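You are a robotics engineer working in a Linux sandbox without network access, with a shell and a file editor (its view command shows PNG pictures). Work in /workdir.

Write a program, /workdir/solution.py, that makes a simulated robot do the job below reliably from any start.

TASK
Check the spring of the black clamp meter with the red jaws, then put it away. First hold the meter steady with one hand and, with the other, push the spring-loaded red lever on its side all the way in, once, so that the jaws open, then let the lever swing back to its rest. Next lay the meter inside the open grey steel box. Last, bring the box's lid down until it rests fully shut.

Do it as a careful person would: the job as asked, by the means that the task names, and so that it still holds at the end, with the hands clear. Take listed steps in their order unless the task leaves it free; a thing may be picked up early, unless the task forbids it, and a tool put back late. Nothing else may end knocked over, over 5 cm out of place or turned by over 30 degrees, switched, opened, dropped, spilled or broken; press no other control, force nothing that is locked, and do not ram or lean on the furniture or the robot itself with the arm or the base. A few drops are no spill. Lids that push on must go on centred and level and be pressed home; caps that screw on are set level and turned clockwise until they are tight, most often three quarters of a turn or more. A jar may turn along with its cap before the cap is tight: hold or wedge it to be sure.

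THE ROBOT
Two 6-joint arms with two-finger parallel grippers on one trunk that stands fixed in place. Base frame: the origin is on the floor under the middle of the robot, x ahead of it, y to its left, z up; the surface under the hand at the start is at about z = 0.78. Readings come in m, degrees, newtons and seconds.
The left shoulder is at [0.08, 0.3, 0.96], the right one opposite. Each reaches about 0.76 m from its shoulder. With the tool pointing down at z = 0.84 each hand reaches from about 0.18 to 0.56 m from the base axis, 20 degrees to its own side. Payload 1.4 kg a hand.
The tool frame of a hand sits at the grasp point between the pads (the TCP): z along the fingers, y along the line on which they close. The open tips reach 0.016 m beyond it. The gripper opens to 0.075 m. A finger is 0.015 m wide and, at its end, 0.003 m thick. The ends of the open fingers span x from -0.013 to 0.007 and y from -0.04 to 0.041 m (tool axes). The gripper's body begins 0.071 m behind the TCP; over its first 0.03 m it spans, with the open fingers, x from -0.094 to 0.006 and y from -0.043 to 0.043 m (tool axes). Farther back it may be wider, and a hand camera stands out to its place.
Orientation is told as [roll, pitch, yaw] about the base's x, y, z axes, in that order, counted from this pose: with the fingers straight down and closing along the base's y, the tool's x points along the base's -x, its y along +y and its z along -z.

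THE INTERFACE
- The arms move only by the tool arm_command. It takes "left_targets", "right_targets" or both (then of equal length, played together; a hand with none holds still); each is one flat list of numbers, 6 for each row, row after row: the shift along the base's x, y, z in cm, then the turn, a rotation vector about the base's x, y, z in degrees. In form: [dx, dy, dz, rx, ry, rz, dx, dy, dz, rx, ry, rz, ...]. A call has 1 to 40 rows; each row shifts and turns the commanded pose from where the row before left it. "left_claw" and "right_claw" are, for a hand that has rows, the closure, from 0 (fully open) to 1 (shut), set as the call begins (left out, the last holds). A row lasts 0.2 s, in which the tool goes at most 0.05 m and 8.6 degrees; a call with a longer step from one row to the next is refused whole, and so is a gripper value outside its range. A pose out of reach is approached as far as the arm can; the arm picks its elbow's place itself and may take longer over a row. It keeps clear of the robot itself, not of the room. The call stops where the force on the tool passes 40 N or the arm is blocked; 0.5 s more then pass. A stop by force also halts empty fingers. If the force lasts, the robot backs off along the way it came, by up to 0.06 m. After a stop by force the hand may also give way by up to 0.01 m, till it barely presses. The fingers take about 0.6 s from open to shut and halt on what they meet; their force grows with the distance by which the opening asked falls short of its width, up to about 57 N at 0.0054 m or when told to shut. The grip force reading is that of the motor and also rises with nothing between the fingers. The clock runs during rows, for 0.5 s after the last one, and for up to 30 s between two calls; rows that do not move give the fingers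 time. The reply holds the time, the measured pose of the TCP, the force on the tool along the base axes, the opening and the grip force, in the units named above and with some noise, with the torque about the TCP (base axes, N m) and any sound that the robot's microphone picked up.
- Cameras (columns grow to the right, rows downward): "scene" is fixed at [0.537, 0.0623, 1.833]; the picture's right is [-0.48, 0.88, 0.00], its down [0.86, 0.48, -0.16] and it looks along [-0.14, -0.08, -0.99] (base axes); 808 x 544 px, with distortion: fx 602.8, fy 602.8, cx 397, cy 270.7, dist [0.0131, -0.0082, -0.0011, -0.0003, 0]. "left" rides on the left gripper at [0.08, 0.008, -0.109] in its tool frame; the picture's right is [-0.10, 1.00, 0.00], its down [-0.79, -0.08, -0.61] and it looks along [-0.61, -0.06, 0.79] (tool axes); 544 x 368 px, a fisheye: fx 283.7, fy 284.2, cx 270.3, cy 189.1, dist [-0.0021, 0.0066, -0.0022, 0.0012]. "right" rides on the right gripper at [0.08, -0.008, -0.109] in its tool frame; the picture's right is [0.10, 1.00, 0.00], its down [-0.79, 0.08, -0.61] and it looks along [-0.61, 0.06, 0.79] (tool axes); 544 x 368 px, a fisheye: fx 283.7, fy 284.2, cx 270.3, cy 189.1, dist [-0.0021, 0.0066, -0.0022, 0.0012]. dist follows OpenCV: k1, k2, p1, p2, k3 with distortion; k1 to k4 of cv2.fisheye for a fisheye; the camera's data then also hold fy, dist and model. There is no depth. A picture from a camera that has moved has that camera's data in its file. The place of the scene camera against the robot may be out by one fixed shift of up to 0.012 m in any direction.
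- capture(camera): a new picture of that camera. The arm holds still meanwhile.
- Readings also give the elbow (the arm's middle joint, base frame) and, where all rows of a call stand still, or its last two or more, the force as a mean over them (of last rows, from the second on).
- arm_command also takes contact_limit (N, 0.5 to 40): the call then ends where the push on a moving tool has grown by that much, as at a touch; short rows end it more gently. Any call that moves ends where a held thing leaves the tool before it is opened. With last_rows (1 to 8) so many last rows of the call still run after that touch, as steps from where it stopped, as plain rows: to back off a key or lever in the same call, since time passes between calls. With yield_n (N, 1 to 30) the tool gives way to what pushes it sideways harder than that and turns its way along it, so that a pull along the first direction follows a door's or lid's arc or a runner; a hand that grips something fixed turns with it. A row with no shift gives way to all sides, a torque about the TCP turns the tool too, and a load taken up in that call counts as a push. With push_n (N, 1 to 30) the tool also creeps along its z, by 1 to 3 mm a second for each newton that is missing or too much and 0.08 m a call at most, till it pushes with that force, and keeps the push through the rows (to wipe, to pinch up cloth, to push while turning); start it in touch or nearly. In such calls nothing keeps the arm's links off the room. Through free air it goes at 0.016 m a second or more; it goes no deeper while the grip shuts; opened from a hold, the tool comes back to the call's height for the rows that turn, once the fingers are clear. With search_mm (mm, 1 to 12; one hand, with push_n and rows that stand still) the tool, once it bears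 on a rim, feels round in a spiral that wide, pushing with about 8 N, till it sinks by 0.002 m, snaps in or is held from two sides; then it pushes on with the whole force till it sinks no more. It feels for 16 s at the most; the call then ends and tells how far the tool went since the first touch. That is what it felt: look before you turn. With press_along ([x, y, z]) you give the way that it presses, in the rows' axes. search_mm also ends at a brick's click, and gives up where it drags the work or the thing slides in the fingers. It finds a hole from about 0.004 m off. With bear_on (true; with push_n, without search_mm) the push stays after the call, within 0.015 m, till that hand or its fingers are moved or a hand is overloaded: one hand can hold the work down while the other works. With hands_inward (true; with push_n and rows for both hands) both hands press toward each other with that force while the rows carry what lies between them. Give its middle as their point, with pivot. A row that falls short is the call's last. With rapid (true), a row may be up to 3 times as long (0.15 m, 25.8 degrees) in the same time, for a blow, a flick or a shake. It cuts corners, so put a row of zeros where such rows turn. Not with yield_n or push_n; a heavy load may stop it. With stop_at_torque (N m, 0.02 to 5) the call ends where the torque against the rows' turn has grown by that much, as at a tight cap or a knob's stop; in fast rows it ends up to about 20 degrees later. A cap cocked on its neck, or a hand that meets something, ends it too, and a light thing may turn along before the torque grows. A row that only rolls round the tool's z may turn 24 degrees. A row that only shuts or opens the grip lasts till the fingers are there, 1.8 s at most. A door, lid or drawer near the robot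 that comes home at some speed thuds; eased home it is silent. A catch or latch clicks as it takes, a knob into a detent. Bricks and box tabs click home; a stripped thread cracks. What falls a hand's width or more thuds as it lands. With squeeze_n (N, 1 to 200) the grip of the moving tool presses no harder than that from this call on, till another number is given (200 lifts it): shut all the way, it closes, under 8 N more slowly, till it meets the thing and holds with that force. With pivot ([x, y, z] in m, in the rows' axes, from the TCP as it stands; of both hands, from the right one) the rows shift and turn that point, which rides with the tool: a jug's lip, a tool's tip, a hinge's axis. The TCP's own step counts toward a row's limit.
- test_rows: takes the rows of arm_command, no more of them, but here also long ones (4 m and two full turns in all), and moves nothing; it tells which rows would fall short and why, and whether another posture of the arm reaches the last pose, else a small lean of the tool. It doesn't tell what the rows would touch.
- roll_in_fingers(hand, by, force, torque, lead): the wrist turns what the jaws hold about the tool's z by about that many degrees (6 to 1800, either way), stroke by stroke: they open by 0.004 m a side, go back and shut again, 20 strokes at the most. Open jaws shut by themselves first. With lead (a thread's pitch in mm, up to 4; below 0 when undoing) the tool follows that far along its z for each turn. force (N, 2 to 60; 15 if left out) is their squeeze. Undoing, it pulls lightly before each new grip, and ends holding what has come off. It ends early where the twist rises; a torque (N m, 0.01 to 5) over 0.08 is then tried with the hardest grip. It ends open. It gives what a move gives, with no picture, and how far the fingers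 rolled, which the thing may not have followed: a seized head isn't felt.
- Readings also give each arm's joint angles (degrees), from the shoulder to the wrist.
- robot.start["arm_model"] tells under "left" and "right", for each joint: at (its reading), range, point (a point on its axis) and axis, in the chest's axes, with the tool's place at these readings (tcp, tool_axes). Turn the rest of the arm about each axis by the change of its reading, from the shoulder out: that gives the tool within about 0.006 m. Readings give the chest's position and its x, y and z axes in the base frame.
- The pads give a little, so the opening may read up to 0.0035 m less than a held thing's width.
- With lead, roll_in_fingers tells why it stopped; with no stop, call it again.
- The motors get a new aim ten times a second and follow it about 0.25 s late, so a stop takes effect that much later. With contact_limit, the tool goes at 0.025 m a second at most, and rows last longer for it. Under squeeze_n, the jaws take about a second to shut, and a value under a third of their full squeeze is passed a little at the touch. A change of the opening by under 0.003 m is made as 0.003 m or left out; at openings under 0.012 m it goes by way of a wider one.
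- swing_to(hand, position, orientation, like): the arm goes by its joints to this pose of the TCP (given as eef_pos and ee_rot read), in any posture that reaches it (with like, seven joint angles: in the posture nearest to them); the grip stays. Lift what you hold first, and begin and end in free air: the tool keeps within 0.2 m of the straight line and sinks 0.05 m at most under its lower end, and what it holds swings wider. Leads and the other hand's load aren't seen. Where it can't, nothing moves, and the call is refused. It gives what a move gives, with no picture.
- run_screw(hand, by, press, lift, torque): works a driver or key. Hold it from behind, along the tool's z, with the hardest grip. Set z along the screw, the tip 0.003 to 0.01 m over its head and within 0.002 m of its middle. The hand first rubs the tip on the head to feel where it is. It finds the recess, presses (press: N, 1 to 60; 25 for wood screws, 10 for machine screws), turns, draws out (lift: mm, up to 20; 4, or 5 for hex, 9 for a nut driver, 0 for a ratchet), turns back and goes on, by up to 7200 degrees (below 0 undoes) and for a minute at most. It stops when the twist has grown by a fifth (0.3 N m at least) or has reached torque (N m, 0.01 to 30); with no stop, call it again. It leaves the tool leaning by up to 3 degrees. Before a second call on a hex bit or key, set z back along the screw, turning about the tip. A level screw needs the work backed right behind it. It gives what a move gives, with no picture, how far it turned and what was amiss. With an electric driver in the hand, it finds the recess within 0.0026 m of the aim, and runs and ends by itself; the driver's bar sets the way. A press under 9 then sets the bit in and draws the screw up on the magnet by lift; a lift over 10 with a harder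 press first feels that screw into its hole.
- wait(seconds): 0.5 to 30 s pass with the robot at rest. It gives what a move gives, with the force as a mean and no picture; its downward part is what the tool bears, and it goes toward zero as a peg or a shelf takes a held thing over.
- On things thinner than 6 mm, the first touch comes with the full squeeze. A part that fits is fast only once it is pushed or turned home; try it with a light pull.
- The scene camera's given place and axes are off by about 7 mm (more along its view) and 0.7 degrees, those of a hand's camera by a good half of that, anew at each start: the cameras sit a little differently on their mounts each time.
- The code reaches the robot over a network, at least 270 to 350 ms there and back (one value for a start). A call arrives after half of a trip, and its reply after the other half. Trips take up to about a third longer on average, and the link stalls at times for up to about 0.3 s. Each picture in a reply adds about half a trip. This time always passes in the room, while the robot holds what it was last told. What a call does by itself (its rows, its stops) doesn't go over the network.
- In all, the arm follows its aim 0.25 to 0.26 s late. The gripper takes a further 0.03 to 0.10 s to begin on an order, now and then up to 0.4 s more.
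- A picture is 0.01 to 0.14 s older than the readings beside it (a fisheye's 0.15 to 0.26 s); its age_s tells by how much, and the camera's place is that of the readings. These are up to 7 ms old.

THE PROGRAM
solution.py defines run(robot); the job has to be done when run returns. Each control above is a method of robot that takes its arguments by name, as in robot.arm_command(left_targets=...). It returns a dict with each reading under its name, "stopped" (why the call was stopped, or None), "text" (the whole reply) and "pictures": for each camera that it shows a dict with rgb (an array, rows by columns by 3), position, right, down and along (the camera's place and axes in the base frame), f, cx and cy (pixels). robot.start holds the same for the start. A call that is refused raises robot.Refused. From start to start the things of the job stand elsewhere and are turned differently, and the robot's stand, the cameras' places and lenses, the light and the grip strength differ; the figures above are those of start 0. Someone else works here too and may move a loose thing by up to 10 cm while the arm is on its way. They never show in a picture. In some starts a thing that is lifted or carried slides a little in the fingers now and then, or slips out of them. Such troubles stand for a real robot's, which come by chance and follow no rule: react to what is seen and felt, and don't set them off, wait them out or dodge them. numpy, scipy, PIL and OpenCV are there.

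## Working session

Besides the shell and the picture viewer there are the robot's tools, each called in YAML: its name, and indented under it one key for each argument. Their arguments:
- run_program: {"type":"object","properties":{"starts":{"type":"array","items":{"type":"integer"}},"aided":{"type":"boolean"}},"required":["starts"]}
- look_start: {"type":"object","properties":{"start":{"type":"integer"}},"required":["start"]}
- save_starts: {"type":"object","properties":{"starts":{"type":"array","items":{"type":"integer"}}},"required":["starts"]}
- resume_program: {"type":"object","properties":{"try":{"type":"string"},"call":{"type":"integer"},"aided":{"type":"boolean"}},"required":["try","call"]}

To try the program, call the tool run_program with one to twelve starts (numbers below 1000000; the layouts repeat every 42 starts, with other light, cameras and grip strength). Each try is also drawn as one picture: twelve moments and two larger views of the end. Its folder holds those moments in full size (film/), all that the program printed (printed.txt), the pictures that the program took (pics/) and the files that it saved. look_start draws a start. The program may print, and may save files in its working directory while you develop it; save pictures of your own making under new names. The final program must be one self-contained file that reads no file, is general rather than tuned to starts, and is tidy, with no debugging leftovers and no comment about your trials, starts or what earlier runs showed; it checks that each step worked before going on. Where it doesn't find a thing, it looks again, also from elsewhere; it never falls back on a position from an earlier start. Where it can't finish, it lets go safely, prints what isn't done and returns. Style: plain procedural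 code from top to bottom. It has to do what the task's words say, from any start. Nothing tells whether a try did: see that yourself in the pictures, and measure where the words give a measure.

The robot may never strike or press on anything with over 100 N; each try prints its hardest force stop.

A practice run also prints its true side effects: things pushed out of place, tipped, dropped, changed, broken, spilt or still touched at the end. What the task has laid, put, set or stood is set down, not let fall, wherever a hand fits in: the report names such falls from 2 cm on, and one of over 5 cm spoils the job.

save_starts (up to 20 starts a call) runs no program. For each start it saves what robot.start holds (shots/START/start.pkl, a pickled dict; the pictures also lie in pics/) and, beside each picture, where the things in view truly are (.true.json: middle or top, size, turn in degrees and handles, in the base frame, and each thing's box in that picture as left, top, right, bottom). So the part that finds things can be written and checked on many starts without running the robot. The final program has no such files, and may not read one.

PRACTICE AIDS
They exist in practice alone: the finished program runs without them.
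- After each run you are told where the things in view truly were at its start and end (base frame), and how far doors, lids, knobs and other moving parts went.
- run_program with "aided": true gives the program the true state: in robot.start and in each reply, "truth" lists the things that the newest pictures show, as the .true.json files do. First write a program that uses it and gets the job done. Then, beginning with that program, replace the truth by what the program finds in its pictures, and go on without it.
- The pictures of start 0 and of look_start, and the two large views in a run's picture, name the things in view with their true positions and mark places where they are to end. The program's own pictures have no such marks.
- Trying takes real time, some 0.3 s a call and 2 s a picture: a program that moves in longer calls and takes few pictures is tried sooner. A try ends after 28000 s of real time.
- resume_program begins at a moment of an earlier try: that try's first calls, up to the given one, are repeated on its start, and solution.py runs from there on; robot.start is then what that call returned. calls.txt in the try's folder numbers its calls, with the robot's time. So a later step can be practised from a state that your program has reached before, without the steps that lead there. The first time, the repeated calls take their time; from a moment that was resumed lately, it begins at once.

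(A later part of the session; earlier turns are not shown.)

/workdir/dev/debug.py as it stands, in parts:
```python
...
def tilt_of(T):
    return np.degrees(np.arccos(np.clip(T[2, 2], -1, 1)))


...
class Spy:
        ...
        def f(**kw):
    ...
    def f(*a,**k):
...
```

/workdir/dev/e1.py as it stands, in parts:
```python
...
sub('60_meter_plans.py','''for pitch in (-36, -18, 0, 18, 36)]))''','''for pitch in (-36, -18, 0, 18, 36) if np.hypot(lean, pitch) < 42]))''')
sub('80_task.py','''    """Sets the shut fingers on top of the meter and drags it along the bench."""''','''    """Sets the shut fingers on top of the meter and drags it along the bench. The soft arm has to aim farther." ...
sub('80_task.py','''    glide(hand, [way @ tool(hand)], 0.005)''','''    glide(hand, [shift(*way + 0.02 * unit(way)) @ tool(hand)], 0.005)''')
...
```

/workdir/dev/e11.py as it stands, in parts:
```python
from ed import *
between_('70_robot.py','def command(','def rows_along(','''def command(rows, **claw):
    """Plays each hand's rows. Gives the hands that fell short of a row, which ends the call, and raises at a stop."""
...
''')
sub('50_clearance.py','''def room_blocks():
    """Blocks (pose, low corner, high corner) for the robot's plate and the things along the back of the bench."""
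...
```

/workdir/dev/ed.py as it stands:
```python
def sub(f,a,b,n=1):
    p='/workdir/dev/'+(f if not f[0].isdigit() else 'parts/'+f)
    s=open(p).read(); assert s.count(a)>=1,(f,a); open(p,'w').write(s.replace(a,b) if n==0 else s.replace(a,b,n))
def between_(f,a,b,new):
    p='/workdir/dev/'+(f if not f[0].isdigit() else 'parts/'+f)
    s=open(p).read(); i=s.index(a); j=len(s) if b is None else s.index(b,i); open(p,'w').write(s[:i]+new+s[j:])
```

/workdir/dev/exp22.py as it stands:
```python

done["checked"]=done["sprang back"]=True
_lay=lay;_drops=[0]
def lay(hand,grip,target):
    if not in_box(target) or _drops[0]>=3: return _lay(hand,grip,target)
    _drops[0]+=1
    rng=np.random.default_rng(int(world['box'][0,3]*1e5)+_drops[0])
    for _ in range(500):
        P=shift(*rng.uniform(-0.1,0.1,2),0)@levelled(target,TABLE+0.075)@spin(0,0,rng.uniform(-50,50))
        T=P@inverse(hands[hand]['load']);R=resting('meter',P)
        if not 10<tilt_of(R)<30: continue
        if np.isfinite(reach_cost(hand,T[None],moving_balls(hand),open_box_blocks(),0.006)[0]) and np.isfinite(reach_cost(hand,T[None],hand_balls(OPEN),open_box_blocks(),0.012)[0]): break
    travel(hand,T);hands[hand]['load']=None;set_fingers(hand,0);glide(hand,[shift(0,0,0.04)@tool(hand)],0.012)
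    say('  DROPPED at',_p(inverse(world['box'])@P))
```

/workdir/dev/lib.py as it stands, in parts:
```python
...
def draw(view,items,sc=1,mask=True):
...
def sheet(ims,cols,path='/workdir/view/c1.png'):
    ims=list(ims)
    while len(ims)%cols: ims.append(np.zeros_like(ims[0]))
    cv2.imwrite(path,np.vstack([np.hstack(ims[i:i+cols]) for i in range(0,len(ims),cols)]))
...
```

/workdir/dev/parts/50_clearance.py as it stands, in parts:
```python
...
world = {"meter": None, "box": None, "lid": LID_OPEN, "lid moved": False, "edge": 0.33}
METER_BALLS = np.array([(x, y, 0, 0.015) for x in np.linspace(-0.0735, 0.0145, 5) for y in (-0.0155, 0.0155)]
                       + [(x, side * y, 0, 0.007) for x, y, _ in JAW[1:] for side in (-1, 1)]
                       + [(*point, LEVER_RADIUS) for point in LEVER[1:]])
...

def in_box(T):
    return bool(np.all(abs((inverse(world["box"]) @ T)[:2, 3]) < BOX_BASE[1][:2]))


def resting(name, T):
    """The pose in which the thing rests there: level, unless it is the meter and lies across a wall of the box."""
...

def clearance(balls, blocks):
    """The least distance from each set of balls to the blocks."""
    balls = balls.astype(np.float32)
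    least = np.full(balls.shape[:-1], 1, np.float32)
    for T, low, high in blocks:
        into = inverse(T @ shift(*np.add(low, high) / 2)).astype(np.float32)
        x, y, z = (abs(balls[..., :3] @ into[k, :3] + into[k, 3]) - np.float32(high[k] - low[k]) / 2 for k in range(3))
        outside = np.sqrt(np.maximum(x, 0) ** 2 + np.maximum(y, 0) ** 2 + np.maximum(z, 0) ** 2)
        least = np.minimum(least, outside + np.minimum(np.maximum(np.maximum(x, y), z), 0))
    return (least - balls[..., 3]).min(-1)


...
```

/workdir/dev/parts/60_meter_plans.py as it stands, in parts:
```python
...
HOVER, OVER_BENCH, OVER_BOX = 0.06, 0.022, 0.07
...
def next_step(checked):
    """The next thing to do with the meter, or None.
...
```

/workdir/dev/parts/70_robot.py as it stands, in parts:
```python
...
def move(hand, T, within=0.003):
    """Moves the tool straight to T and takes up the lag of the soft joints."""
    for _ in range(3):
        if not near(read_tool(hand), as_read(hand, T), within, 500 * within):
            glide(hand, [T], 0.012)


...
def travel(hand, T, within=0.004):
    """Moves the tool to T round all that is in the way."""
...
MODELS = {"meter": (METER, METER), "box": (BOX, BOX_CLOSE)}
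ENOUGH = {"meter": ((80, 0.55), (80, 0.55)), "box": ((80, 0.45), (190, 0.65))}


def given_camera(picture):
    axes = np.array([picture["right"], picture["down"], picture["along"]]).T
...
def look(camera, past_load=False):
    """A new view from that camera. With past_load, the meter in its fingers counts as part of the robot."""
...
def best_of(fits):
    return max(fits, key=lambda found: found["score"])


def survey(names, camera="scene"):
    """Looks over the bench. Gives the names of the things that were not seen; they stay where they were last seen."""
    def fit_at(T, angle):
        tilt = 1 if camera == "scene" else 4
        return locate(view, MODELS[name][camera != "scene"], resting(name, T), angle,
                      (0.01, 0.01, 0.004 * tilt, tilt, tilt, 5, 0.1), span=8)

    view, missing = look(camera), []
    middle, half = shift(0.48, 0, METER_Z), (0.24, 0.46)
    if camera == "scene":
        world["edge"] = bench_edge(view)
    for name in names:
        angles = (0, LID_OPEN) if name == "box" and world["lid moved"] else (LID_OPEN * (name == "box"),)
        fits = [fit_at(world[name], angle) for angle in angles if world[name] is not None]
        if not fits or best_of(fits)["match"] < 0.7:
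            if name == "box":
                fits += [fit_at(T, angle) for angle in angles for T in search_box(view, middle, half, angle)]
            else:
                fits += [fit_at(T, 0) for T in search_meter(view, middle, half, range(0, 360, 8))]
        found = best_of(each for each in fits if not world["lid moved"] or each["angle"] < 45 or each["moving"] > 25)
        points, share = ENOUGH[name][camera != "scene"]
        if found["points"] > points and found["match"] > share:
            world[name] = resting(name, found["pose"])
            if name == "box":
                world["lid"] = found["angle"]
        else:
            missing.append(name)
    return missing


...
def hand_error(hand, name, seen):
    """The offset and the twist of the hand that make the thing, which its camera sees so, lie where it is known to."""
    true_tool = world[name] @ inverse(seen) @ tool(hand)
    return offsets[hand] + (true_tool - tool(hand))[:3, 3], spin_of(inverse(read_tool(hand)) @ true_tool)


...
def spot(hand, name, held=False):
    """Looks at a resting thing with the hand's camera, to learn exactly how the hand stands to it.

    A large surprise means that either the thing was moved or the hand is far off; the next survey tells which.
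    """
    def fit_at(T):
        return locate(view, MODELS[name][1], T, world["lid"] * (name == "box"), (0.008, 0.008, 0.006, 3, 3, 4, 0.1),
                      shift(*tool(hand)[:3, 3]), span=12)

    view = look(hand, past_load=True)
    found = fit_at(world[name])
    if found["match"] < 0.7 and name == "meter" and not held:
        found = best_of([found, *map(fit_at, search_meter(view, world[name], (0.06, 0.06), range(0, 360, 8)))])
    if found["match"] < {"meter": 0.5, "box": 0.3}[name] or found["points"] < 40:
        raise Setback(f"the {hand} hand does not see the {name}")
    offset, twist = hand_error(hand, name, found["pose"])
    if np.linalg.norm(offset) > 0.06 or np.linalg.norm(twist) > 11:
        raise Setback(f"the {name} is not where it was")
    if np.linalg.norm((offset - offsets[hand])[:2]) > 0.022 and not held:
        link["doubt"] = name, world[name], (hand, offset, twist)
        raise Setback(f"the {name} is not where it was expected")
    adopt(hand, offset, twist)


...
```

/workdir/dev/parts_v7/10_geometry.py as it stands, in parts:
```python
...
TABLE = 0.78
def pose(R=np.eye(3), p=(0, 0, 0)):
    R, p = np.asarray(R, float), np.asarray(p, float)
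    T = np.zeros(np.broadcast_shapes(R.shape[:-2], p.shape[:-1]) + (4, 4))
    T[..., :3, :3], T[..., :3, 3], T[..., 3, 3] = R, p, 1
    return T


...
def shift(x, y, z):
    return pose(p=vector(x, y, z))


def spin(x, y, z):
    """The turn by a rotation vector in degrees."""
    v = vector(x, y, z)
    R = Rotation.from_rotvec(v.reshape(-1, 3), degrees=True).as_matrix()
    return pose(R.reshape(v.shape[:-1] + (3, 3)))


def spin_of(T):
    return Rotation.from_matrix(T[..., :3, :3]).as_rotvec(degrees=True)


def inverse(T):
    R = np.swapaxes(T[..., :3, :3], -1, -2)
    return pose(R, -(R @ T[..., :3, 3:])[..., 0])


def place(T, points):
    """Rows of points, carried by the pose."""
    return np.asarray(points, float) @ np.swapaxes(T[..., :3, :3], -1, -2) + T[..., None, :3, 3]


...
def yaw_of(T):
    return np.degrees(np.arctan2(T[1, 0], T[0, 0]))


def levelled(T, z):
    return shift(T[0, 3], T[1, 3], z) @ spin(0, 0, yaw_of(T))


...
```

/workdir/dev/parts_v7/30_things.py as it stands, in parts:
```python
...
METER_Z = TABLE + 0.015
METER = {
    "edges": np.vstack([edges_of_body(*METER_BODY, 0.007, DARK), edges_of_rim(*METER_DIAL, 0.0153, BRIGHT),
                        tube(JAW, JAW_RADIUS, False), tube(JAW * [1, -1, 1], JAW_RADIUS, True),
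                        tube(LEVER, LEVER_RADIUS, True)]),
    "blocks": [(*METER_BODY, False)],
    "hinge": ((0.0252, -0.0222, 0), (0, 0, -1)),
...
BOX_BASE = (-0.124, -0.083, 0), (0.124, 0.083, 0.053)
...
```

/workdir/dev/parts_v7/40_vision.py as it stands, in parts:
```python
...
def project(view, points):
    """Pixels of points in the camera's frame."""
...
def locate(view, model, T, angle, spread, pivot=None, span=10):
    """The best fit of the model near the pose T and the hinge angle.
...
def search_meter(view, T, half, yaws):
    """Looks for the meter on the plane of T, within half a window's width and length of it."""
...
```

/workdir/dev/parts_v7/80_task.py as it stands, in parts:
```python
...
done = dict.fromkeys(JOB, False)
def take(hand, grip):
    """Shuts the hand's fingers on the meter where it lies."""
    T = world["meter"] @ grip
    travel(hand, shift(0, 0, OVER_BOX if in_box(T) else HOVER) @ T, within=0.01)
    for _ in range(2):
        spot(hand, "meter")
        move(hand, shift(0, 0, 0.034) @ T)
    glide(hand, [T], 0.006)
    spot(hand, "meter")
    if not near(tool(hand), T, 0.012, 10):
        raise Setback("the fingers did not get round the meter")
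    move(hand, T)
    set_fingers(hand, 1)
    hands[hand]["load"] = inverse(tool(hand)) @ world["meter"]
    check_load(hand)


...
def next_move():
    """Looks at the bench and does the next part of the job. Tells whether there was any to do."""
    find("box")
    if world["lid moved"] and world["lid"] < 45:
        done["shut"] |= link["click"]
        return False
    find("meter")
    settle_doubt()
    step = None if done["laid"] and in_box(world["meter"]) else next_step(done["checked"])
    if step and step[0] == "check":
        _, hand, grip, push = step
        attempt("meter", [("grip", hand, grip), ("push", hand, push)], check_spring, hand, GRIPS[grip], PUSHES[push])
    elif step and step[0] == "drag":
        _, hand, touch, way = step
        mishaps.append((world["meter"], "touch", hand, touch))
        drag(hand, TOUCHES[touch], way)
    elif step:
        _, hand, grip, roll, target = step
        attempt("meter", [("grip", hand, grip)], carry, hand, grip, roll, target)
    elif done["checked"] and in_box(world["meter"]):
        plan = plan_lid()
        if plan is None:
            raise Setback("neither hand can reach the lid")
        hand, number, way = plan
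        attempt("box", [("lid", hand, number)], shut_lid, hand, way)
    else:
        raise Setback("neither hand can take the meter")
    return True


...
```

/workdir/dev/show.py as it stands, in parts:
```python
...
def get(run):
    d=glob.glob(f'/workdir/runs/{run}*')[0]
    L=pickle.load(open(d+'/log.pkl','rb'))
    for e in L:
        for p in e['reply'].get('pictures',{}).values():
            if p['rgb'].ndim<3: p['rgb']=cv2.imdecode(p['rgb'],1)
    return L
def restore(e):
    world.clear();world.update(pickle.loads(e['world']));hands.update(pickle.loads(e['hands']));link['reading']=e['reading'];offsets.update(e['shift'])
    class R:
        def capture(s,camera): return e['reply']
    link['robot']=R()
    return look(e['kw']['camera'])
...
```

```bash
cd /workdir/dev; cat > t74.py <<'E'
from show import *
ims=[]
for run in ('063_start226','063_start228','063_start230','063_start213','063_start222','063_start235'):
    L=get(run);txt=open(f'/workdir/runs/{run}/trace.txt').read().split('\n')
    drops=[int([l for l in txt[:i] if l[:1].isdigit()][-1].split()[0]) for i,l in enumerate(txt) if 'DROPPED' in l]
    for n in drops:
        e=[e for e in L if e['n']>n and e['name']=='capture' and e['kw']['camera']=='scene'][1]
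        v=restore(e);F=[f for f in e['fits'] if f[0]=='meter'];f=max(F,key=lambda f:f[2]['score'])[2]
        R=resting('meter',f['pose']);t=e['truth']
        print(run,e['n'],'true',np.round(1000*t['meter'][:3,3]),round(yaw_of(t['meter'])),t['tilt'],'fit %.2f'%f['match'],np.round(1000*R[:3,3]),round(yaw_of(R)),'%.0f'%tilt_of(R),np.round(1000*(inverse(world['box'])@R)[:2,3]))
        u,w=project(v,place(inverse(v['camera']),t['meter'][None,:3,3]))[0].astype(int)
        im=draw(v,[(METER,f['pose'],0,(0,255,0))],2,False)[2*w-150:2*w+150,2*u-150:2*u+150]
        ims.append(im)
sheet(ims,5)
E
python t74.py
```

```text
063_start226 47 true [578.  96. 848.] -53 0 fit 0.36 [637.  34. 795.] 136 0 [-157. -152.]
063_start228 56 true [530. 176. 799.] -122 0 fit 0.73 [524. 174. 799.] -121 0 [12. 15.]
063_start228 75 true [518. 230. 823.] 100 17 fit 0.68 [515. 228. 821.] 101 16 [66. 25.]
063_start228 96 true [544. 227. 823.] 70 16 fit 0.84 [541. 224. 820.] 70 16 [62. -1.]
063_start230 23 true [390.  82. 826.] -167 19 fit 0.69 [391.  80. 823.] -167 18 [ 73. -14.]
063_start230 43 true [394. 128. 845.] -152 8 fit 0.78 [398. 132. 843.] -150 39 [ 60. -64.]
063_start213 24 true [531.  48. 799.] 171 0 fit 0.78 [526.  42. 799.] 171 0 [ 5. -6.]
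063_start213 43 true [500. 126. 825.] 109 17 fit 0.88 [498. 117. 823.] 109 18 [-71.  20.]
063_start213 68 true [462.  74. 832.] 163 25 fit 0.74 [460.  66. 824.] 164 20 [-57. -41.]
063_start222 52 true [385. 222. 799.] 83 0 fit 0.97 [369. 232. 799.] 84 0 [-23.  -8.]
063_start222 69 true [375. 226. 799.] 115 0 fit 1.00 [359. 237. 799.] 116 0 [-28. -18.]
063_start222 85 true [343. 258. 835.] 121 29 fit 0.72 [325. 266. 824.] 127 20 [-59. -51.]
063_start235 83 true [541. 238. 799.] 141 0 fit 0.96 [529. 218. 799.] 141 0 [ 30. -15.]
063_start235 114 true [509. 264. 824.] 148 17 fit 0.95 [496. 245. 823.] 147 18 [ 72. -20.]
063_start235 133 true [546. 283. 844.] 166 9 fit 0.73 [528. 265. 838.] 164 36 [ 56. -55.]Traceback (most recent call last):
  File "/workdir/dev/t74.py", line 14, in <module>
    sheet(ims,5)
    ~~~~~^^^^^^^
  File "/workdir/dev/lib.py", line 39, in sheet
    cv2.imwrite(path,np.vstack([np.hstack(ims[i:i+cols]) for i in range(0,len(ims),cols)]))
                                ~~~~~~~~~^^^^^^^^^^^^^^^
    return _nx.concatenate(arrs, 1, dtype=dtype, casting=casting)
           ~~~~~~~~~~~~~~~^^^^^^^^^^^^^^^^^^^^^^^^^^^^^^^^^^^^^^^
ValueError: all the input array dimensions except for the concatenation axis must match exactly, but along dimension 0, the array at index 0 has size 300 and the array at index 4 has size 262
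```

View /workdir/view/c1.png

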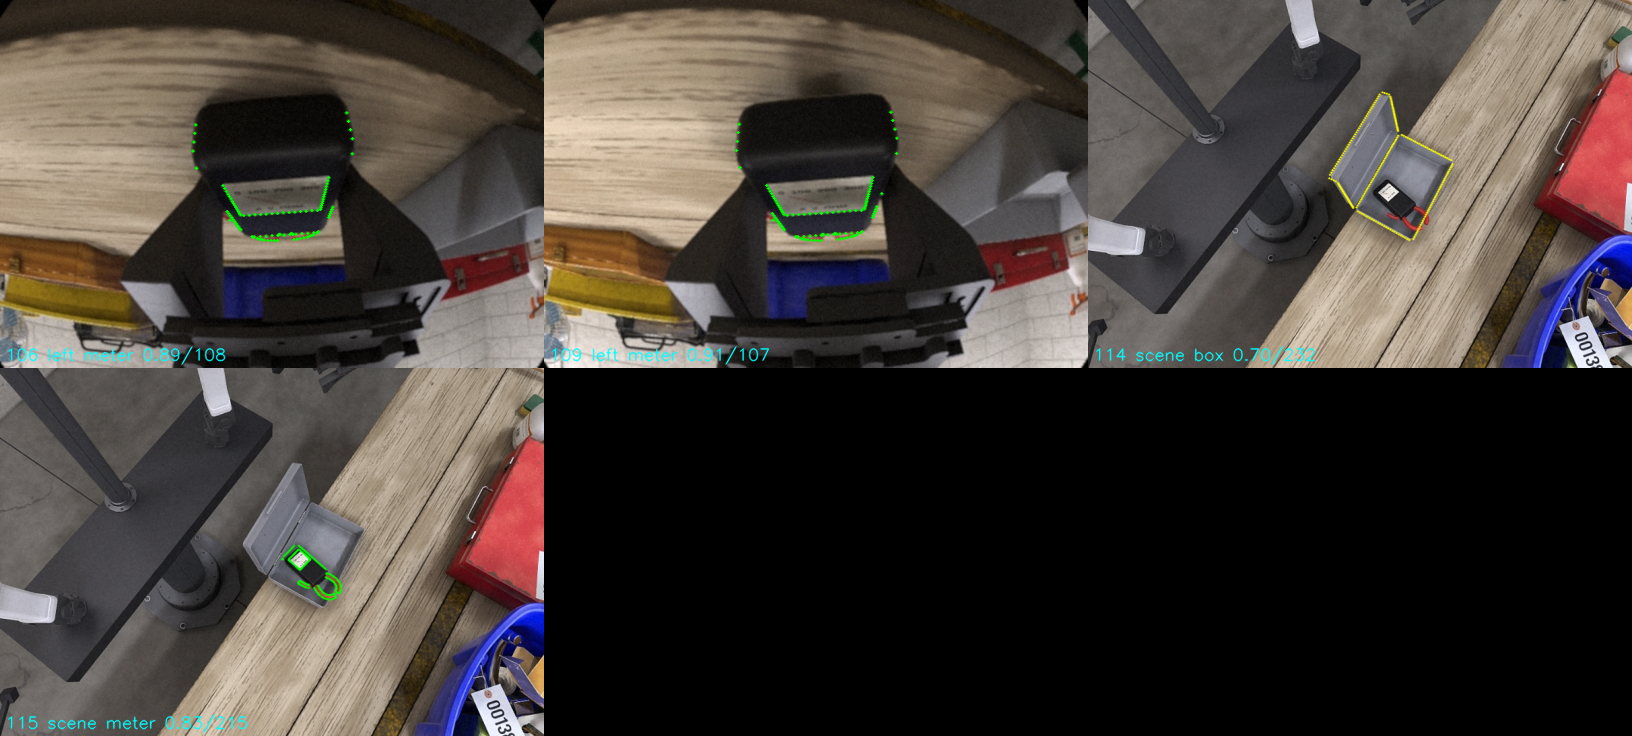

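```bash
cd /workdir/dev; cat > t75.py <<'E'
from show import *
def samples():
    out=[]
    for run in ('062_start226','063_start226','063_start228','063_start230','063_start213','063_start222','063_start235'):
        L=get(run);txt=open(f'/workdir/runs/{run}/trace.txt').read().split('\n')
        drops=[int([l for l in txt[:i] if l[:1].isdigit()][-1].split()[0]) for i,l in enumerate(txt) if 'DROPPED' in l] or [110]
        for n in drops:
            e=[e for e in L if e['n']>n and e['name']=='capture' and e['kw']['camera']=='scene'][1]
            out.append((run,e))
    return out
if __name__=='__main__':
  ims=[]
  for run,e in samples():
        v=restore(e);t=e['truth']
        cands=search_meter(v,shift(0.48,0,METER_Z),(0.24,0.46),range(0,360,8))
        fits=[]
        for T in cands:
            for S in (resting('meter',T),levelled(T,TABLE+0.068),levelled(T,TABLE+0.045)@spin(0,-18,0),levelled(T,TABLE+0.045)@spin(0,18,0)):
                fits.append(locate(v,METER,S,0,(0.01,0.01,0.012,10,8,5,0.1),span=8))
        f=best_of(fits);R=f['pose']
        print(run,e['n'],'true',np.round(1000*t['meter'][:3,3]),round(yaw_of(t['meter'])),t['tilt'],'fit %.2f'%f['match'],np.round(1000*R[:3,3]),round(yaw_of(R)),'%.0f'%tilt_of(R),spin_of(inverse(levelled(R,0))@R).round(0), 'rest',spin_of(inverse(levelled(R,0))@resting('meter',R)).round(0))
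        u,w=project(v,place(inverse(v['camera']),t['meter'][None,:3,3]))[0].astype(int)
        im=cv2.copyMakeBorder(draw(v,[(METER,f['pose'],0,(0,255,0))],2,False),200,200,200,200,0)[2*w+50:2*w+350,2*u+50:2*u+350]
        ims.append(im)
  sheet(ims,4)
E
python t75.py
```

```text
062_start226 115 true [504. 126. 823.] -14 16 fit 1.00 [494. 130. 816.] -15 20 [ -2. -20.  -0.] rest [  4. -16.   1.]
063_start226 47 true [578.  96. 848.] -53 0 fit 0.99 [567. 103. 834.] -54 4 [-1. -4. -0.] rest [-27.  33.   8.]
063_start228 56 true [530. 176. 799.] -122 0 fit 0.92 [526. 177. 791.] -121 6 [ 2. -5.  0.] rest [0. 0. 0.]
063_start228 75 true [518. 230. 823.] 100 17 fit 0.93 [516. 228. 812.] 99 11 [  3. -11.   0.] rest [  0. -16.  -0.]
063_start228 96 true [544. 227. 823.] 70 16 fit 0.94 [540. 221. 822.] 71 6 [ 0. -6.  0.] rest [  4. -16.   1.]
063_start230 23 true [390.  82. 826.] -167 19 fit 0.89 [391.  81. 814.] -166 19 [ -0. -19.  -0.] rest [ -4. -18.  -1.]
063_start230 43 true [394. 128. 845.] -152 8 fit 0.98 [393. 127. 837.] -152 6 [-6.  0.  0.] rest [-24.  -2.  -0.]
063_start213 24 true [531.  48. 799.] 171 0 fit 0.95 [529.  40. 790.] 170 6 [-2. -6. -0.] rest [0. 0. 0.]
063_start213 43 true [500. 126. 825.] 109 17 fit 0.98 [499. 115. 813.] 109 19 [  7. -17.   1.] rest [  8. -16.   1.]
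063_start213 68 true [462.  74. 832.] 163 25 fit 0.87 [460.  65. 816.] 162 25 [ 19. -16.   3.] rest [  8. -18.   1.]
063_start222 52 true [385. 222. 799.] 83 0 fit 0.98 [370. 232. 795.] 84 3 [ 3. -1.  0.] rest [0. 0. 0.]
063_start222 69 true [375. 226. 799.] 115 0 fit 1.00 [359. 237. 794.] 116 3 [ 3. -1.  0.] rest [0. 0. 0.]
063_start222 85 true [343. 258. 835.] 121 29 fit 0.95 [327. 267. 822.] 123 27 [ 20. -19.   3.] rest [  8. -18.   1.]
063_start235 83 true [541. 238. 799.] 141 0 fit 0.96 [529. 218. 798.] 141 3 [-1.  3.  0.] rest [0. 0. 0.]
063_start235 114 true [509. 264. 824.] 148 17 fit 0.95 [496. 245. 819.] 148 17 [  0. -17.   0.] rest [  0. -18.  -0.]
063_start235 133 true [546. 283. 844.] 166 9 fit 0.99 [534. 265. 843.] 166 8 [-7.  4.  0.] rest [-20.  26.   5.]
```

View /workdir/view/c1.png

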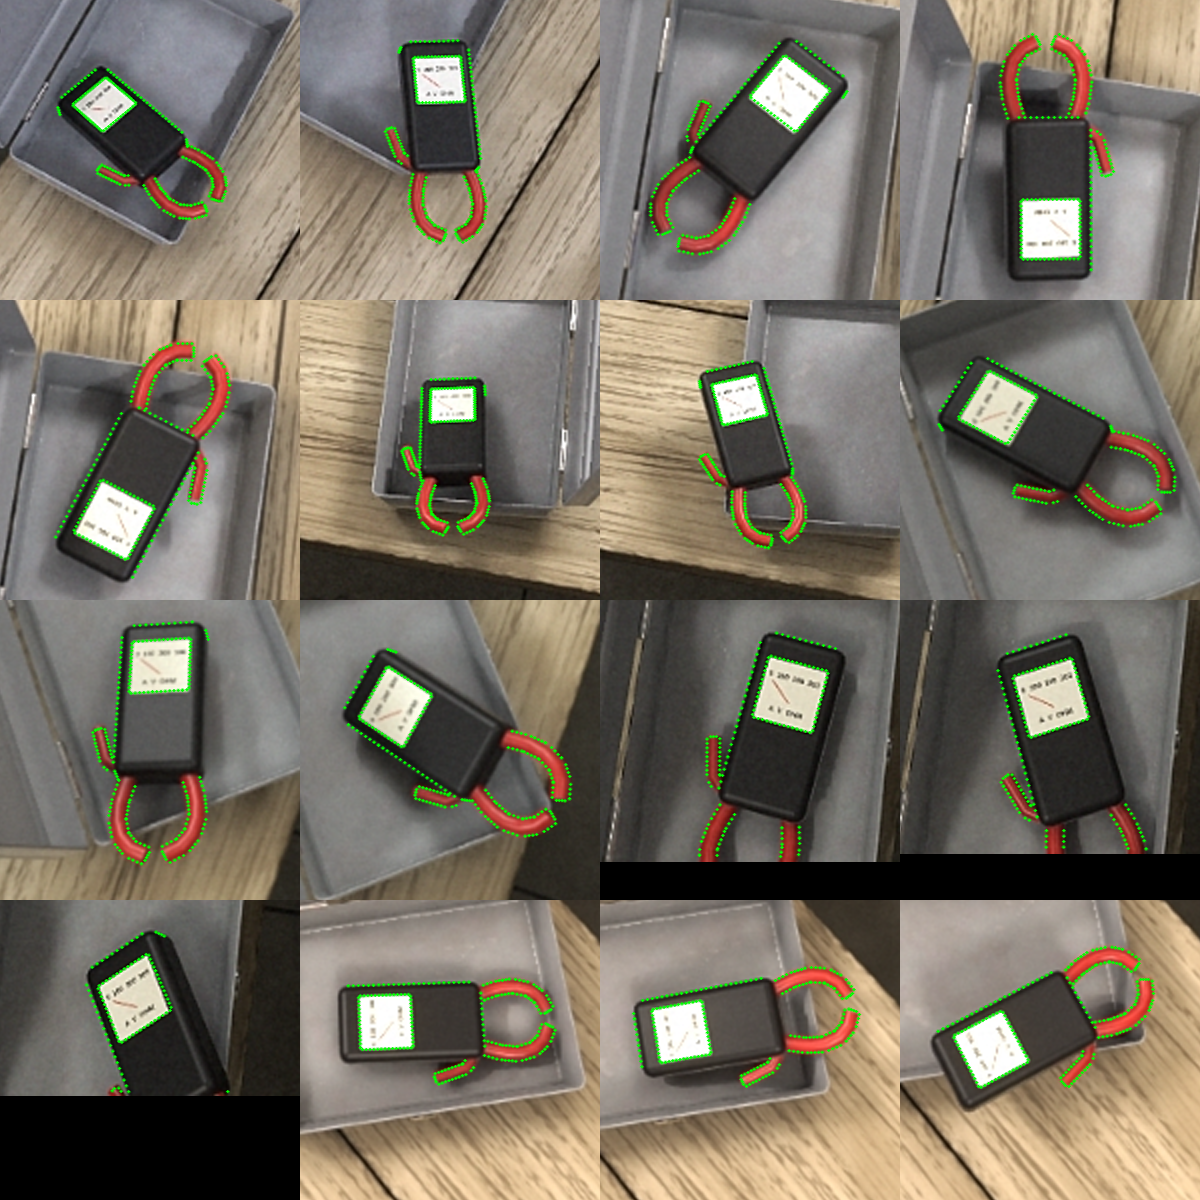

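```bash
cd /workdir/dev; python - <<'E'
from ed import *
between_('50_clearance.py','def in_box(T):','def clearance(','''def over_box(points):
    return np.all(abs(place(inverse(world["box"]), points)[:, :2]) < BOX_BASE[1][:2], 1)


def in_box(T):
    return world["box"] is not None and bool(over_box([T[:3, 3]])[0])


def astride(T):
    """Whether the meter at T lies across a wall of the box."""
    return world["box"] is not None and bool(np.any(over_box(place(T, METER_BALLS[:, :3])) != in_box(T)))


def resting(name, T):
    """The pose put level at the height at which the thing rests there; a meter on the box's rim keeps its tilt."""
    if name == "box":
        return levelled(T, TABLE)
    return T if astride(T) else levelled(T, METER_Z + 0.004 * in_box(T))


''')
sub('70_robot.py','''        tilt = 1 if camera == "scene" else 4
        return locate(view, MODELS[name][camera != "scene"], resting(name, T), angle,
                      (0.01, 0.01, 0.004 * tilt, tilt, tilt, 5, 0.1), span=8)
''','''        T, height, tilt = (resting(name, T), 0.004, 1) if camera == "scene" else (resting(name, T), 0.016, 4)
        if name == "meter" and astride(T):
            T, height, tilt = levelled(T, TABLE + BOX_BASE[1][2]), 0.015, 12
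        return locate(view, MODELS[name][camera != "scene"], T, angle, (0.01, 0.01, height, tilt, tilt, 5, 0.1), span=8)
''')
sub('70_robot.py','''    offset, twist = hand_error(hand, name, found["pose"])
    if np.linalg.norm(offset) > 0.06''','''    if name == "meter" and astride(world[name]):
        world[name] = pose(found["pose"][:3, :3], world[name][:3, 3])
    offset, twist = hand_error(hand, name, found["pose"])
    if np.linalg.norm(offset) > 0.06''')
sub('80_task.py','''    T = world["meter"] @ grip
    travel(hand, shift(0, 0, OVER_BOX if in_box(T) else HOVER) @ T, within=0.01)
    for _ in range(2):
        spot(hand, "meter")
        move(hand, shift(0, 0, 0.034) @ T)
''','''    travel(hand, shift(0, 0, OVER_BOX if in_box(world["meter"]) else HOVER) @ world["meter"] @ grip, within=0.01)
    for _ in range(2):
        spot(hand, "meter")
        T = world["meter"] @ grip
        move(hand, shift(0, 0, 0.034) @ T)
''')
sub('80_task.py','''    step = None if done["laid"] and in_box(world["meter"]) else next_step(done["checked"])
''','''    inside = in_box(world["meter"]) and not astride(world["meter"])
    step = None if done["laid"] and inside else next_step(done["checked"])
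''')
sub('80_task.py','''elif done["checked"] and in_box(world["meter"]):''','''elif done["checked"] and inside:''')
E
cat > t76.py <<'E'
from t75 import *
for run,e in samples():
    v=restore(e);t=e['truth'];t0=time.time()
    print(survey(['meter']),end=' ');R=world['meter']
    print(run,e['n'],'true',np.round(1000*t['meter'][:3,3]),round(yaw_of(t['meter'])),t['tilt'],'|',np.round(1000*R[:3,3]),round(yaw_of(R)),'%.0f'%tilt_of(R),spin_of(inverse(levelled(R,0))@R).round(0),astride(R),(next_step(True) or ['-'])[:3])
E
python t76.py;awk 'length>120' parts/*
```

```text
[] 062_start226 115 true [504. 126. 823.] -14 16 | [495. 130. 815.] -15 19 [ -2. -19.  -0.] True ['-']
[] 063_start226 47 true [578.  96. 848.] -53 0 | [567. 106. 824.] -54 1 [ 0. -1.  0.] True ('carry', 'left', np.int64(15))
[] 063_start228 56 true [530. 176. 799.] -122 0 | [524. 174. 799.] -121 0 [0. 0. 0.] False ('carry', 'left', np.int64(3))
[] 063_start228 75 true [518. 230. 823.] 100 17 | [515. 225. 822.] 98 8 [ 5. -7.  0.] True ('carry', 'left', np.int64(0))
[] 063_start228 96 true [544. 227. 823.] 70 16 | [540. 222. 821.] 70 8 [ 1. -8.  0.] True ('carry', 'left', np.int64(17))
[] 063_start230 23 true [390.  82. 826.] -167 19 | [389.  80. 818.] -166 19 [ -0. -19.  -0.] True ('carry', 'left', np.int64(0))
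[] 063_start230 43 true [394. 128. 845.] -152 8 | [389. 123. 848.] -154 3 [ 3. -1.  0.] True ('carry', 'left', np.int64(3))
[] 063_start213 24 true [531.  48. 799.] 171 0 | [526.  42. 799.] 171 0 [0. 0. 0.] False ('carry', 'left', np.int64(0))
[] 063_start213 43 true [500. 126. 825.] 109 17 | [498. 116. 818.] 109 19 [  8. -18.   1.] True ('carry', 'left', np.int64(0))
[] 063_start213 68 true [462.  74. 832.] 163 25 | [460.  65. 819.] 162 25 [ 19. -17.   3.] True ('carry', 'left', np.int64(0))
[] 063_start222 52 true [385. 222. 799.] 83 0 | [369. 232. 799.] 84 0 [0. 0. 0.] False ('carry', 'left', np.int64(3))
[] 063_start222 69 true [375. 226. 799.] 115 0 | [359. 237. 799.] 116 0 [0. 0. 0.] False ('carry', 'left', np.int64(3))
[] 063_start222 85 true [343. 258. 835.] 121 29 | [326. 267. 831.] 124 23 [ 14. -19.   2.] True ('carry', 'left', np.int64(0))
[] 063_start235 83 true [541. 238. 799.] 141 0 | [529. 218. 799.] 141 0 [0. 0. 0.] False ('carry', 'left', np.int64(1))
[] 063_start235 114 true [509. 264. 824.] 148 17 | [499. 245. 829.] 149 4 [-2. -3. -0.] True ('carry', 'left', np.int64(0))
[] 063_start235 133 true [546. 283. 844.] 166 9 | [531. 265. 826.] 165 2 [-2.  0.  0.] True ('carry', 'left', np.int64(0))
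```

```bash
cd /workdir/dev; python - <<'E'
from ed import *
between_('70_robot.py','        T, height, tilt = (resting','    view, missing = look(camera)','''        if name == "meter" and astride(T):
            return best_of(locate(view, METER, levelled(T, TABLE + z) @ spin(0, pitch, 0), 0,
                                  (0.01, 0.01, 0.012, 10, 8, 5, 0.1), span=8) for z, pitch in ON_THE_RIM)
        tilt = 1 if camera == "scene" else 4
        return locate(view, MODELS[name][camera != "scene"], resting(name, T), angle,
                      (0.01, 0.01, 0.004 * tilt, tilt, tilt, 5, 0.1), span=8)

''')
sub('70_robot.py','''"box": ((80, 0.45), (190, 0.65))}
''','''"box": ((80, 0.45), (190, 0.65))}
# The heights and pitches near which a meter lies that has slipped onto the box's rim.
ON_THE_RIM = (0.068, 0), (0.045, -18), (0.045, 18)
''')
E
python t76.py;awk 'length>120' parts/*; python build.py exp22.py debug.py
```

```text
[] 062_start226 115 true [504. 126. 823.] -14 16 | [494. 130. 816.] -15 20 [ -2. -20.  -0.] True ['-']
[] 063_start226 47 true [578.  96. 848.] -53 0 | [567. 103. 834.] -54 4 [-1. -4. -0.] True ('carry', 'left', np.int64(15))
[] 063_start228 56 true [530. 176. 799.] -122 0 | [524. 174. 799.] -121 0 [0. 0. 0.] False ('carry', 'left', np.int64(3))
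[] 063_start228 75 true [518. 230. 823.] 100 17 | [516. 227. 815.] 99 11 [  3. -11.   0.] True ('carry', 'left', np.int64(0))
[] 063_start228 96 true [544. 227. 823.] 70 16 | [540. 221. 822.] 71 6 [ 0. -6.  0.] True ('carry', 'left', np.int64(17))
[] 063_start230 23 true [390.  82. 826.] -167 19 | [390.  80. 817.] -166 19 [ -0. -19.  -0.] True ('carry', 'left', np.int64(0))
[] 063_start230 43 true [394. 128. 845.] -152 8 | [391. 125. 842.] -154 6 [ 4. -4.  0.] True ('carry', 'left', np.int64(3))
[] 063_start213 24 true [531.  48. 799.] 171 0 | [526.  42. 799.] 171 0 [0. 0. 0.] False ('carry', 'left', np.int64(0))
[] 063_start213 43 true [500. 126. 825.] 109 17 | [498. 116. 817.] 109 19 [  7. -18.   1.] True ('carry', 'left', np.int64(0))
[] 063_start213 68 true [462.  74. 832.] 163 25 | [460.  65. 818.] 163 24 [ 16. -17.   2.] True ('carry', 'left', np.int64(0))
[] 063_start222 52 true [385. 222. 799.] 83 0 | [369. 232. 799.] 84 0 [0. 0. 0.] False ('carry', 'left', np.int64(3))
[] 063_start222 69 true [375. 226. 799.] 115 0 | [359. 237. 799.] 116 0 [0. 0. 0.] False ('carry', 'left', np.int64(3))
[] 063_start222 85 true [343. 258. 835.] 121 29 | [325. 266. 824.] 129 20 [  2. -20.   0.] True ('carry', 'left', np.int64(3))
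[] 063_start235 83 true [541. 238. 799.] 141 0 | [529. 218. 799.] 141 0 [0. 0. 0.] False ('carry', 'left', np.int64(1))
[] 063_start235 114 true [509. 264. 824.] 148 17 | [496. 245. 820.] 148 17 [  0. -17.   0.] True ('carry', 'left', np.int64(0))
[] 063_start235 133 true [546. 283. 844.] 166 9 | [529. 265. 821.] 163 26 [  1. -26.   0.] True ('drag', 'left', np.int64(948))
```

run_program:
  starts: [226,230,213,222,235]
  aided: true

```text
start 226: the program ran to its end; ended at 576 s after 229 calls; force stops 0; side effects: none; picture: runs/064_start226/film.png
truly, at the start (base frame, m): clamp meter middle [0.542, -0.07, 0.795], turned 39.0 degrees; clamp meter jaw lever middle [0.595, -0.062, 0.795], turned to -0.0 degrees (shut 0.0, open 24.0); cash box top [0.48, 0.177, 0.784], turned 95.0 degrees; cash box lid middle [0.35, 0.166, 0.914], turned to 105.0 degrees (shut 0.0, open 105.0); cash box middle [0.48, 0.177, 0.806], turned 95.0 degrees; inner red case latch middle [0.791, 0.426, 0.864], turned to 0.0 degrees (shut 0.0, open 110.0)
truly, at the end (base frame, m): clamp meter middle [0.467, 0.203, 0.799], turned -66.0 degrees; clamp meter jaw lever middle [0.461, 0.151, 0.799], turned to -0.0 degrees (shut 0.0, open 24.0); cash box lid middle [0.475, 0.179, 0.856], turned to -0.0 degrees (shut 0.0, open 105.0)
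truly, parts that move: clamp meter jaw lever turns from 0 (shut) to 24 (open) degrees: -0 at the start, -0 to -0 on the way, -0 at the end; cash box lid turns from 0 (shut) to 105 (open) degrees: 105 at the start, -0 to 105 on the way, -0 at the end; inner red case latch turns from 0 (shut) to 110 (open) degrees: 0 at the start, 0 to 0 on the way, 0 at the end; bit case latch turns from 0 (shut) to 100 (open) degrees: -0 at the start, -0 to -0 on the way, -0 at the end; carton end flap turns from -70 (shut) to 40 (open) degrees: -0.1 at the start, -0.1 to -0.1 on the way, -0.1 at the end; carton bottom flap turns from -100 (shut) to 30 (open) degrees: 0.1 at the start, 0.1 to 0.1 on the way, 0.1 at the end; carton top flap turns from -60 (shut) to 65 (open) degrees: 0 at the start, 0 to 0 on the way, 0 at the end
Setback: the left hand does not see the meter
Setback: the meter is not between the fingers
Setback: the robot stopped (stopped in row 11 (left hand): the held thing left the tool; the commanded pose is now the measured one)
Setback: the left hand does not see the meter
Setback: the left hand does not see the meter
Setback: the left hand does not see the meter
Setback: the left hand does not see the meter
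Setback: the left hand does not see the meter
Setback: the left hand does not see the meter
Setback: the left hand does not see the meter
Setback: the left hand does not see the meter
Setback: the left hand does not see the meter
Setback: the meter is not where it was expected
Setback: the robot stopped (stopped in row 3 (left hand): the arm was blocked; the commanded pose is now the measured one)
Done: the spring is checked and the meter is shut in the box.

start 230: the program ran to its end; ended at 271 s after 117 calls; force stops 1, the hardest at 40 N; side effects: clamp meter was let fall 4 cm into its place; picture: runs/064_start230/film.png
truly, at the start (base frame, m): clamp meter middle [0.349, -0.186, 0.795], turned -108.0 degrees; clamp meter jaw lever middle [0.31, -0.221, 0.795], turned to -0.0 degrees (shut 0.0, open 24.0); cash box top [0.471, 0.078, 0.784], turned -174.0 degrees; cash box lid middle [0.485, -0.051, 0.914], turned to 105.0 degrees (shut 0.0, open 105.0); cash box middle [0.471, 0.078, 0.806], turned -174.0 degrees; inner red case latch middle [0.691, 0.426, 0.864], turned to 0.0 degrees (shut 0.0, open 110.0); bit case lid middle [0.764, -0.397, 0.835], turned to -0.0 degrees (shut 0.0, open 100.0); wooden bit case middle [0.76, -0.398, 0.804], turned -83.0 degrees; grinding point middle [0.813, -0.28, 0.813], turned -84.0 degrees; grinding point middle [0.815, -0.298, 0.813], turned -83.0 degrees; grinding point middle [0.818, -0.316, 0.813], turned -83.0 degrees; grinding point middle [0.82, -0.334, 0.813], turned -83.0 degrees; grinding point middle [0.824, -0.371, 0.813], turned -83.0 degrees; grinding point middle [0.826, -0.389, 0.813], turned -83.0 degrees; grinding point middle [0.828, -0.407, 0.813], turned -83.0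 degrees
truly, at the end (base frame, m): clamp meter middle [0.47, 0.08, 0.799], turned 7.0 degrees; clamp meter jaw lever middle [0.519, 0.059, 0.799], turned to -0.0 degrees (shut 0.0, open 24.0); cash box lid middle [0.471, 0.08, 0.856], turned to -0.0 degrees (shut 0.0, open 105.0)
truly, parts that move: clamp meter jaw lever turns from 0 (shut) to 24 (open) degrees: -0 at the start, -0 to -0 on the way, -0 at the end; cash box lid turns from 0 (shut) to 105 (open) degrees: 105 at the start, -0 to 105 on the way, -0 at the end; inner red case latch turns from 0 (shut) to 110 (open) degrees: 0 at the start, 0 to 0 on the way, 0 at the end; bit case lid turns from 0 (shut) to 100 (open) degrees: -0 at the start, -0 to -0 on the way, -0 at the end; bit case latch turns from 0 (shut) to 100 (open) degrees: -0 at the start, -0 to -0 on the way, -0 at the end
Setback: the robot stopped (stopped in row 1 (right hand): the force on the tool passed its limit at 40 N (the readings are from after the stop); the commanded pose is now the measured one)
Done: the spring is checked and the meter is shut in the box.

start 213: the program ran to its end; ended at 452 s after 139 calls; force stops 0; side effects: none; picture: runs/064_start213/film.png
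truly, at the start (base frame, m): clamp meter middle [0.543, -0.211, 0.795], turned -119.0 degrees; clamp meter jaw lever middle [0.498, -0.238, 0.795], turned to -0.0 degrees (shut 0.0, open 24.0); cash box top [0.533, 0.058, 0.784], turned -50.0 degrees; cash box lid middle [0.632, 0.142, 0.914], turned to 105.0 degrees (shut 0.0, open 105.0); cash box middle [0.533, 0.058, 0.806], turned -50.0 degrees; bit case latch middle [0.742, -0.411, 0.825], turned to -0.0 degrees (shut 0.0, open 100.0); inner red case latch middle [0.791, 0.426, 0.864], turned to 0.0 degrees (shut 0.0, open 110.0)
truly, at the end (base frame, m): clamp meter middle [0.48, 0.086, 0.822], turned 169.0 degrees; clamp meter jaw lever middle [0.441, 0.12, 0.834], turned to -0.0 degrees (shut 0.0, open 24.0); cash box top [0.533, 0.058, 0.784], turned -50.0 degrees; cash box lid middle [0.632, 0.142, 0.914], turned to 105.0 degrees (shut 0.0, open 105.0)
truly, parts that move: clamp meter jaw lever turns from 0 (shut) to 24 (open) degrees: -0 at the start, -0 to -0 on the way, -0 at the end; cash box lid turns from 0 (shut) to 105 (open) degrees: 105 at the start, 105 to 105 on the way, 105 at the end; bit case latch turns from 0 (shut) to 100 (open) degrees: -0 at the start, -0 to -0 on the way, -0 at the end; inner red case latch turns from 0 (shut) to 110 (open) degrees: 0 at the start, 0 to 0 on the way, 0 at the end; bit case lid turns from 0 (shut) to 100 (open) degrees: -0 at the start, -0 to -0 on the way, -0 at the end; carton end flap turns from -70 (shut) to 40 (open) degrees: -0.1 at the start, -0.1 to -0.1 on the way, -0.1 at the end; carton bottom flap turns from -100 (shut) to 30 (open) degrees: 0.1 at the start, 0.1 to 0.1 on the way, 0.1 at the end
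Setback: the left hand does not see the meter
Setback: the left hand does not see the meter
Setback: the left hand does not see the meter
Setback: the left hand does not see the meter
Setback: the left hand does not see the meter
Setback: the left hand does not see the meter
Setback: the left hand does not see the meter
Setback: the left hand does not see the meter
Setback: the left hand does not see the meter
Setback: the left hand does not see the meter
Setback: the left hand does not see the meter
Setback: the left hand does not see the meter
Setback: the left hand does not see the meter
Setback: the left hand does not see the meter
Setback: the left hand does not see the meter
Setback: the left hand does not see the meter
Setback: the left hand does not see the meter
Setback: the left hand does not see the meter
Setback: the left hand does not see the meter
Not done: laying the meter in the box; shutting the lid

start 222: the program ran to its end; ended at 695 s after 237 calls; force stops 0; side effects: clamp meter on the floor; clamp meter was dropped, not set down; picture: runs/064_start222/film.png
truly, at the start (base frame, m): clamp meter middle [0.362, -0.252, 0.795], turned -131.0 degrees; clamp meter jaw lever middle [0.312, -0.27, 0.795], turned to -0.0 degrees (shut 0.0, open 24.0); cash box top [0.397, 0.2, 0.784], turned -88.0 degrees; cash box lid middle [0.527, 0.204, 0.914], turned to 105.0 degrees (shut 0.0, open 105.0); cash box middle [0.397, 0.2, 0.806], turned -88.0 degrees; bit case latch middle [0.642, -0.411, 0.825], turned to -0.0 degrees (shut 0.0, open 100.0); inner red case latch middle [0.691, 0.426, 0.864], turned to 0.0 degrees (shut 0.0, open 110.0); bit case lid middle [0.764, -0.397, 0.835], turned to -0.0 degrees (shut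 0.0, open 100.0); wooden bit case middle [0.76, -0.398, 0.804], turned -83.0 degrees; grinding point middle [0.813, -0.28, 0.813], turned -84.0 degrees; grinding point middle [0.815, -0.298, 0.813], turned -83.0 degrees; grinding point middle [0.818, -0.316, 0.813], turned -83.0 degrees; grinding point middle [0.82, -0.334, 0.813], turned -83.0 degrees; grinding point middle [0.824, -0.371, 0.813], turned -83.0 degrees; grinding point middle [0.826, -0.389, 0.813], turned -83.0 degrees; grinding point middle [0.828, -0.407, 0.813], turned -83.0 degrees
truly, at the end (base frame, m): clamp meter middle [0.422, 0.042, 0.015], turned 41.0 degrees; clamp meter jaw lever middle [0.439, 0.092, 0.015], turned to -0.0 degrees (shut 0.0, open 24.0); cash box top [0.397, 0.2, 0.784], turned -88.0 degrees; cash box lid middle [0.527, 0.204, 0.914], turned to 105.0 degrees (shut 0.0, open 105.0); cash box middle [0.397, 0.2, 0.806], turned -88.0 degrees
truly, parts that move: clamp meter jaw lever turns from 0 (shut) to 24 (open) degrees: -0 at the start, -0 to -0 on the way, -0 at the end; cash box lid turns from 0 (shut) to 105 (open) degrees: 105 at the start, 105 to 105 on the way, 105 at the end; bit case latch turns from 0 (shut) to 100 (open) degrees: -0 at the start, -0 to -0 on the way, -0 at the end; inner red case latch turns from 0 (shut) to 110 (open) degrees: 0 at the start, 0 to 0 on the way, 0 at the end; bit case lid turns from 0 (shut) to 100 (open) degrees: -0 at the start, -0 to -0 on the way, -0 at the end; carton end flap turns from -70 (shut) to 40 (open) degrees: -0.1 at the start, -0.1 to -0.1 on the way, -0.1 at the end
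Setback: the robot stopped (stopped in row 7 (right hand): the held thing left the tool; the commanded pose is now the measured one)
Setback: the meter is not where it was expected
Setback: the fingers did not get round the meter
Setback: the left hand does not see the meter
Setback: the left hand does not see the meter
Setback: the left hand does not see the meter
Setback: the left hand does not see the meter
Setback: the right hand does not see the meter
Setback: the left hand does not see the meter
Setback: the left hand does not see the meter
Setback: the left hand does not see the meter
Setback: the left hand does not see the meter
Setback: the left hand does not see the meter
Setback: the right hand does not see the meter
Setback: the left hand does not see the meter
Setback: the meter is not to be seen
Not done: laying the meter in the box; shutting the lid

start 235: the program ran to its end; ended at 296 s after 141 calls; force stops 0; side effects: none; picture: runs/064_start235/film.png
truly, at the start (base frame, m): clamp meter middle [0.516, -0.189, 0.795], turned 18.0 degrees; clamp meter jaw lever middle [0.568, -0.2, 0.795], turned to -0.0 degrees (shut 0.0, open 24.0); cash box top [0.56, 0.208, 0.784], turned 148.0 degrees; cash box lid middle [0.49, 0.098, 0.914], turned to 105.0 degrees (shut 0.0, open 105.0); cash box middle [0.56, 0.208, 0.806], turned 148.0 degrees; bit case latch middle [0.742, -0.411, 0.825], turned to -0.0 degrees (shut 0.0, open 100.0); inner red case latch middle [0.791, 0.426, 0.864], turned to 0.0 degrees (shut 0.0, open 110.0)
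truly, at the end (base frame, m): clamp meter middle [0.555, 0.206, 0.799], turned 157.0 degrees; clamp meter jaw lever middle [0.523, 0.248, 0.799], turned to -0.0 degrees (shut 0.0, open 24.0); cash box lid middle [0.561, 0.21, 0.856], turned to -0.0 degrees (shut 0.0, open 105.0)
truly, parts that move: clamp meter jaw lever turns from 0 (shut) to 24 (open) degrees: -0 at the start, -0 to -0 on the way, -0 at the end; cash box lid turns from 0 (shut) to 105 (open) degrees: 105 at the start, -0 to 105 on the way, -0 at the end; bit case latch turns from 0 (shut) to 100 (open) degrees: -0 at the start, -0 to -0 on the way, -0 at the end; inner red case latch turns from 0 (shut) to 110 (open) degrees: 0 at the start, 0 to 0 on the way, 0 at the end; bit case lid turns from 0 (shut) to 100 (open) degrees: -0 at the start, -0 to -0 on the way, -0 at the end; carton end flap turns from -70 (shut) to 40 (open) degrees: -0.1 at the start, -0.1 to -0.1 on the way, -0.1 at the end; red case lid turns from 0 (shut) to 100 (open) degrees: -0 at the start, -0 to -0 on the way, -0 at the end; outer red case latch turns from 0 (shut) to 110 (open) degrees: 0 at the start, 0 to 0 on the way, 0 at the end
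Setback: the meter is not where it was expected
Setback: row 3 steps farther than a row can; nothing moved
Done: the spring is checked and the meter is shut in the box.
```

```bash
cd /workdir/runs; for r in 064_start230; do grep -n "DROPPED\|==\|!!" $r/trace.txt | cut -c1-170; done; awk '/DROPPED/{c++} c>=3' 064_start230/trace.txt | cut -c1-170 | head -90
```

```text
13:== carry right g0 roll0 to (465 74 802 y-154) BOX from (345 -188 795 y-108)
41:  !! next_move the robot stopped (stopped in row 1 (right hand): the force on the tool passed its limit at 40 N (the readings are from after the stop); the commanded p
51:== carry left g19 roll0 to (465 74 799 y6) BOX from (422 62 799 y-130)
76:  DROPPED at (-44 -12 75 y163)
84:== carry left g19 roll6 to (465 74 799 y6) BOX from (485 81 799 y-12)
111:  DROPPED at (-2 -65 75 y-177)
119:== drag left 786 [-20.  -34.6] from (471 100 799 y-4)
144:== carry left g17 roll0 to (465 74 799 y6) BOX from (455 66 799 y-4)
190:== lid ('right', 10, 12)
```

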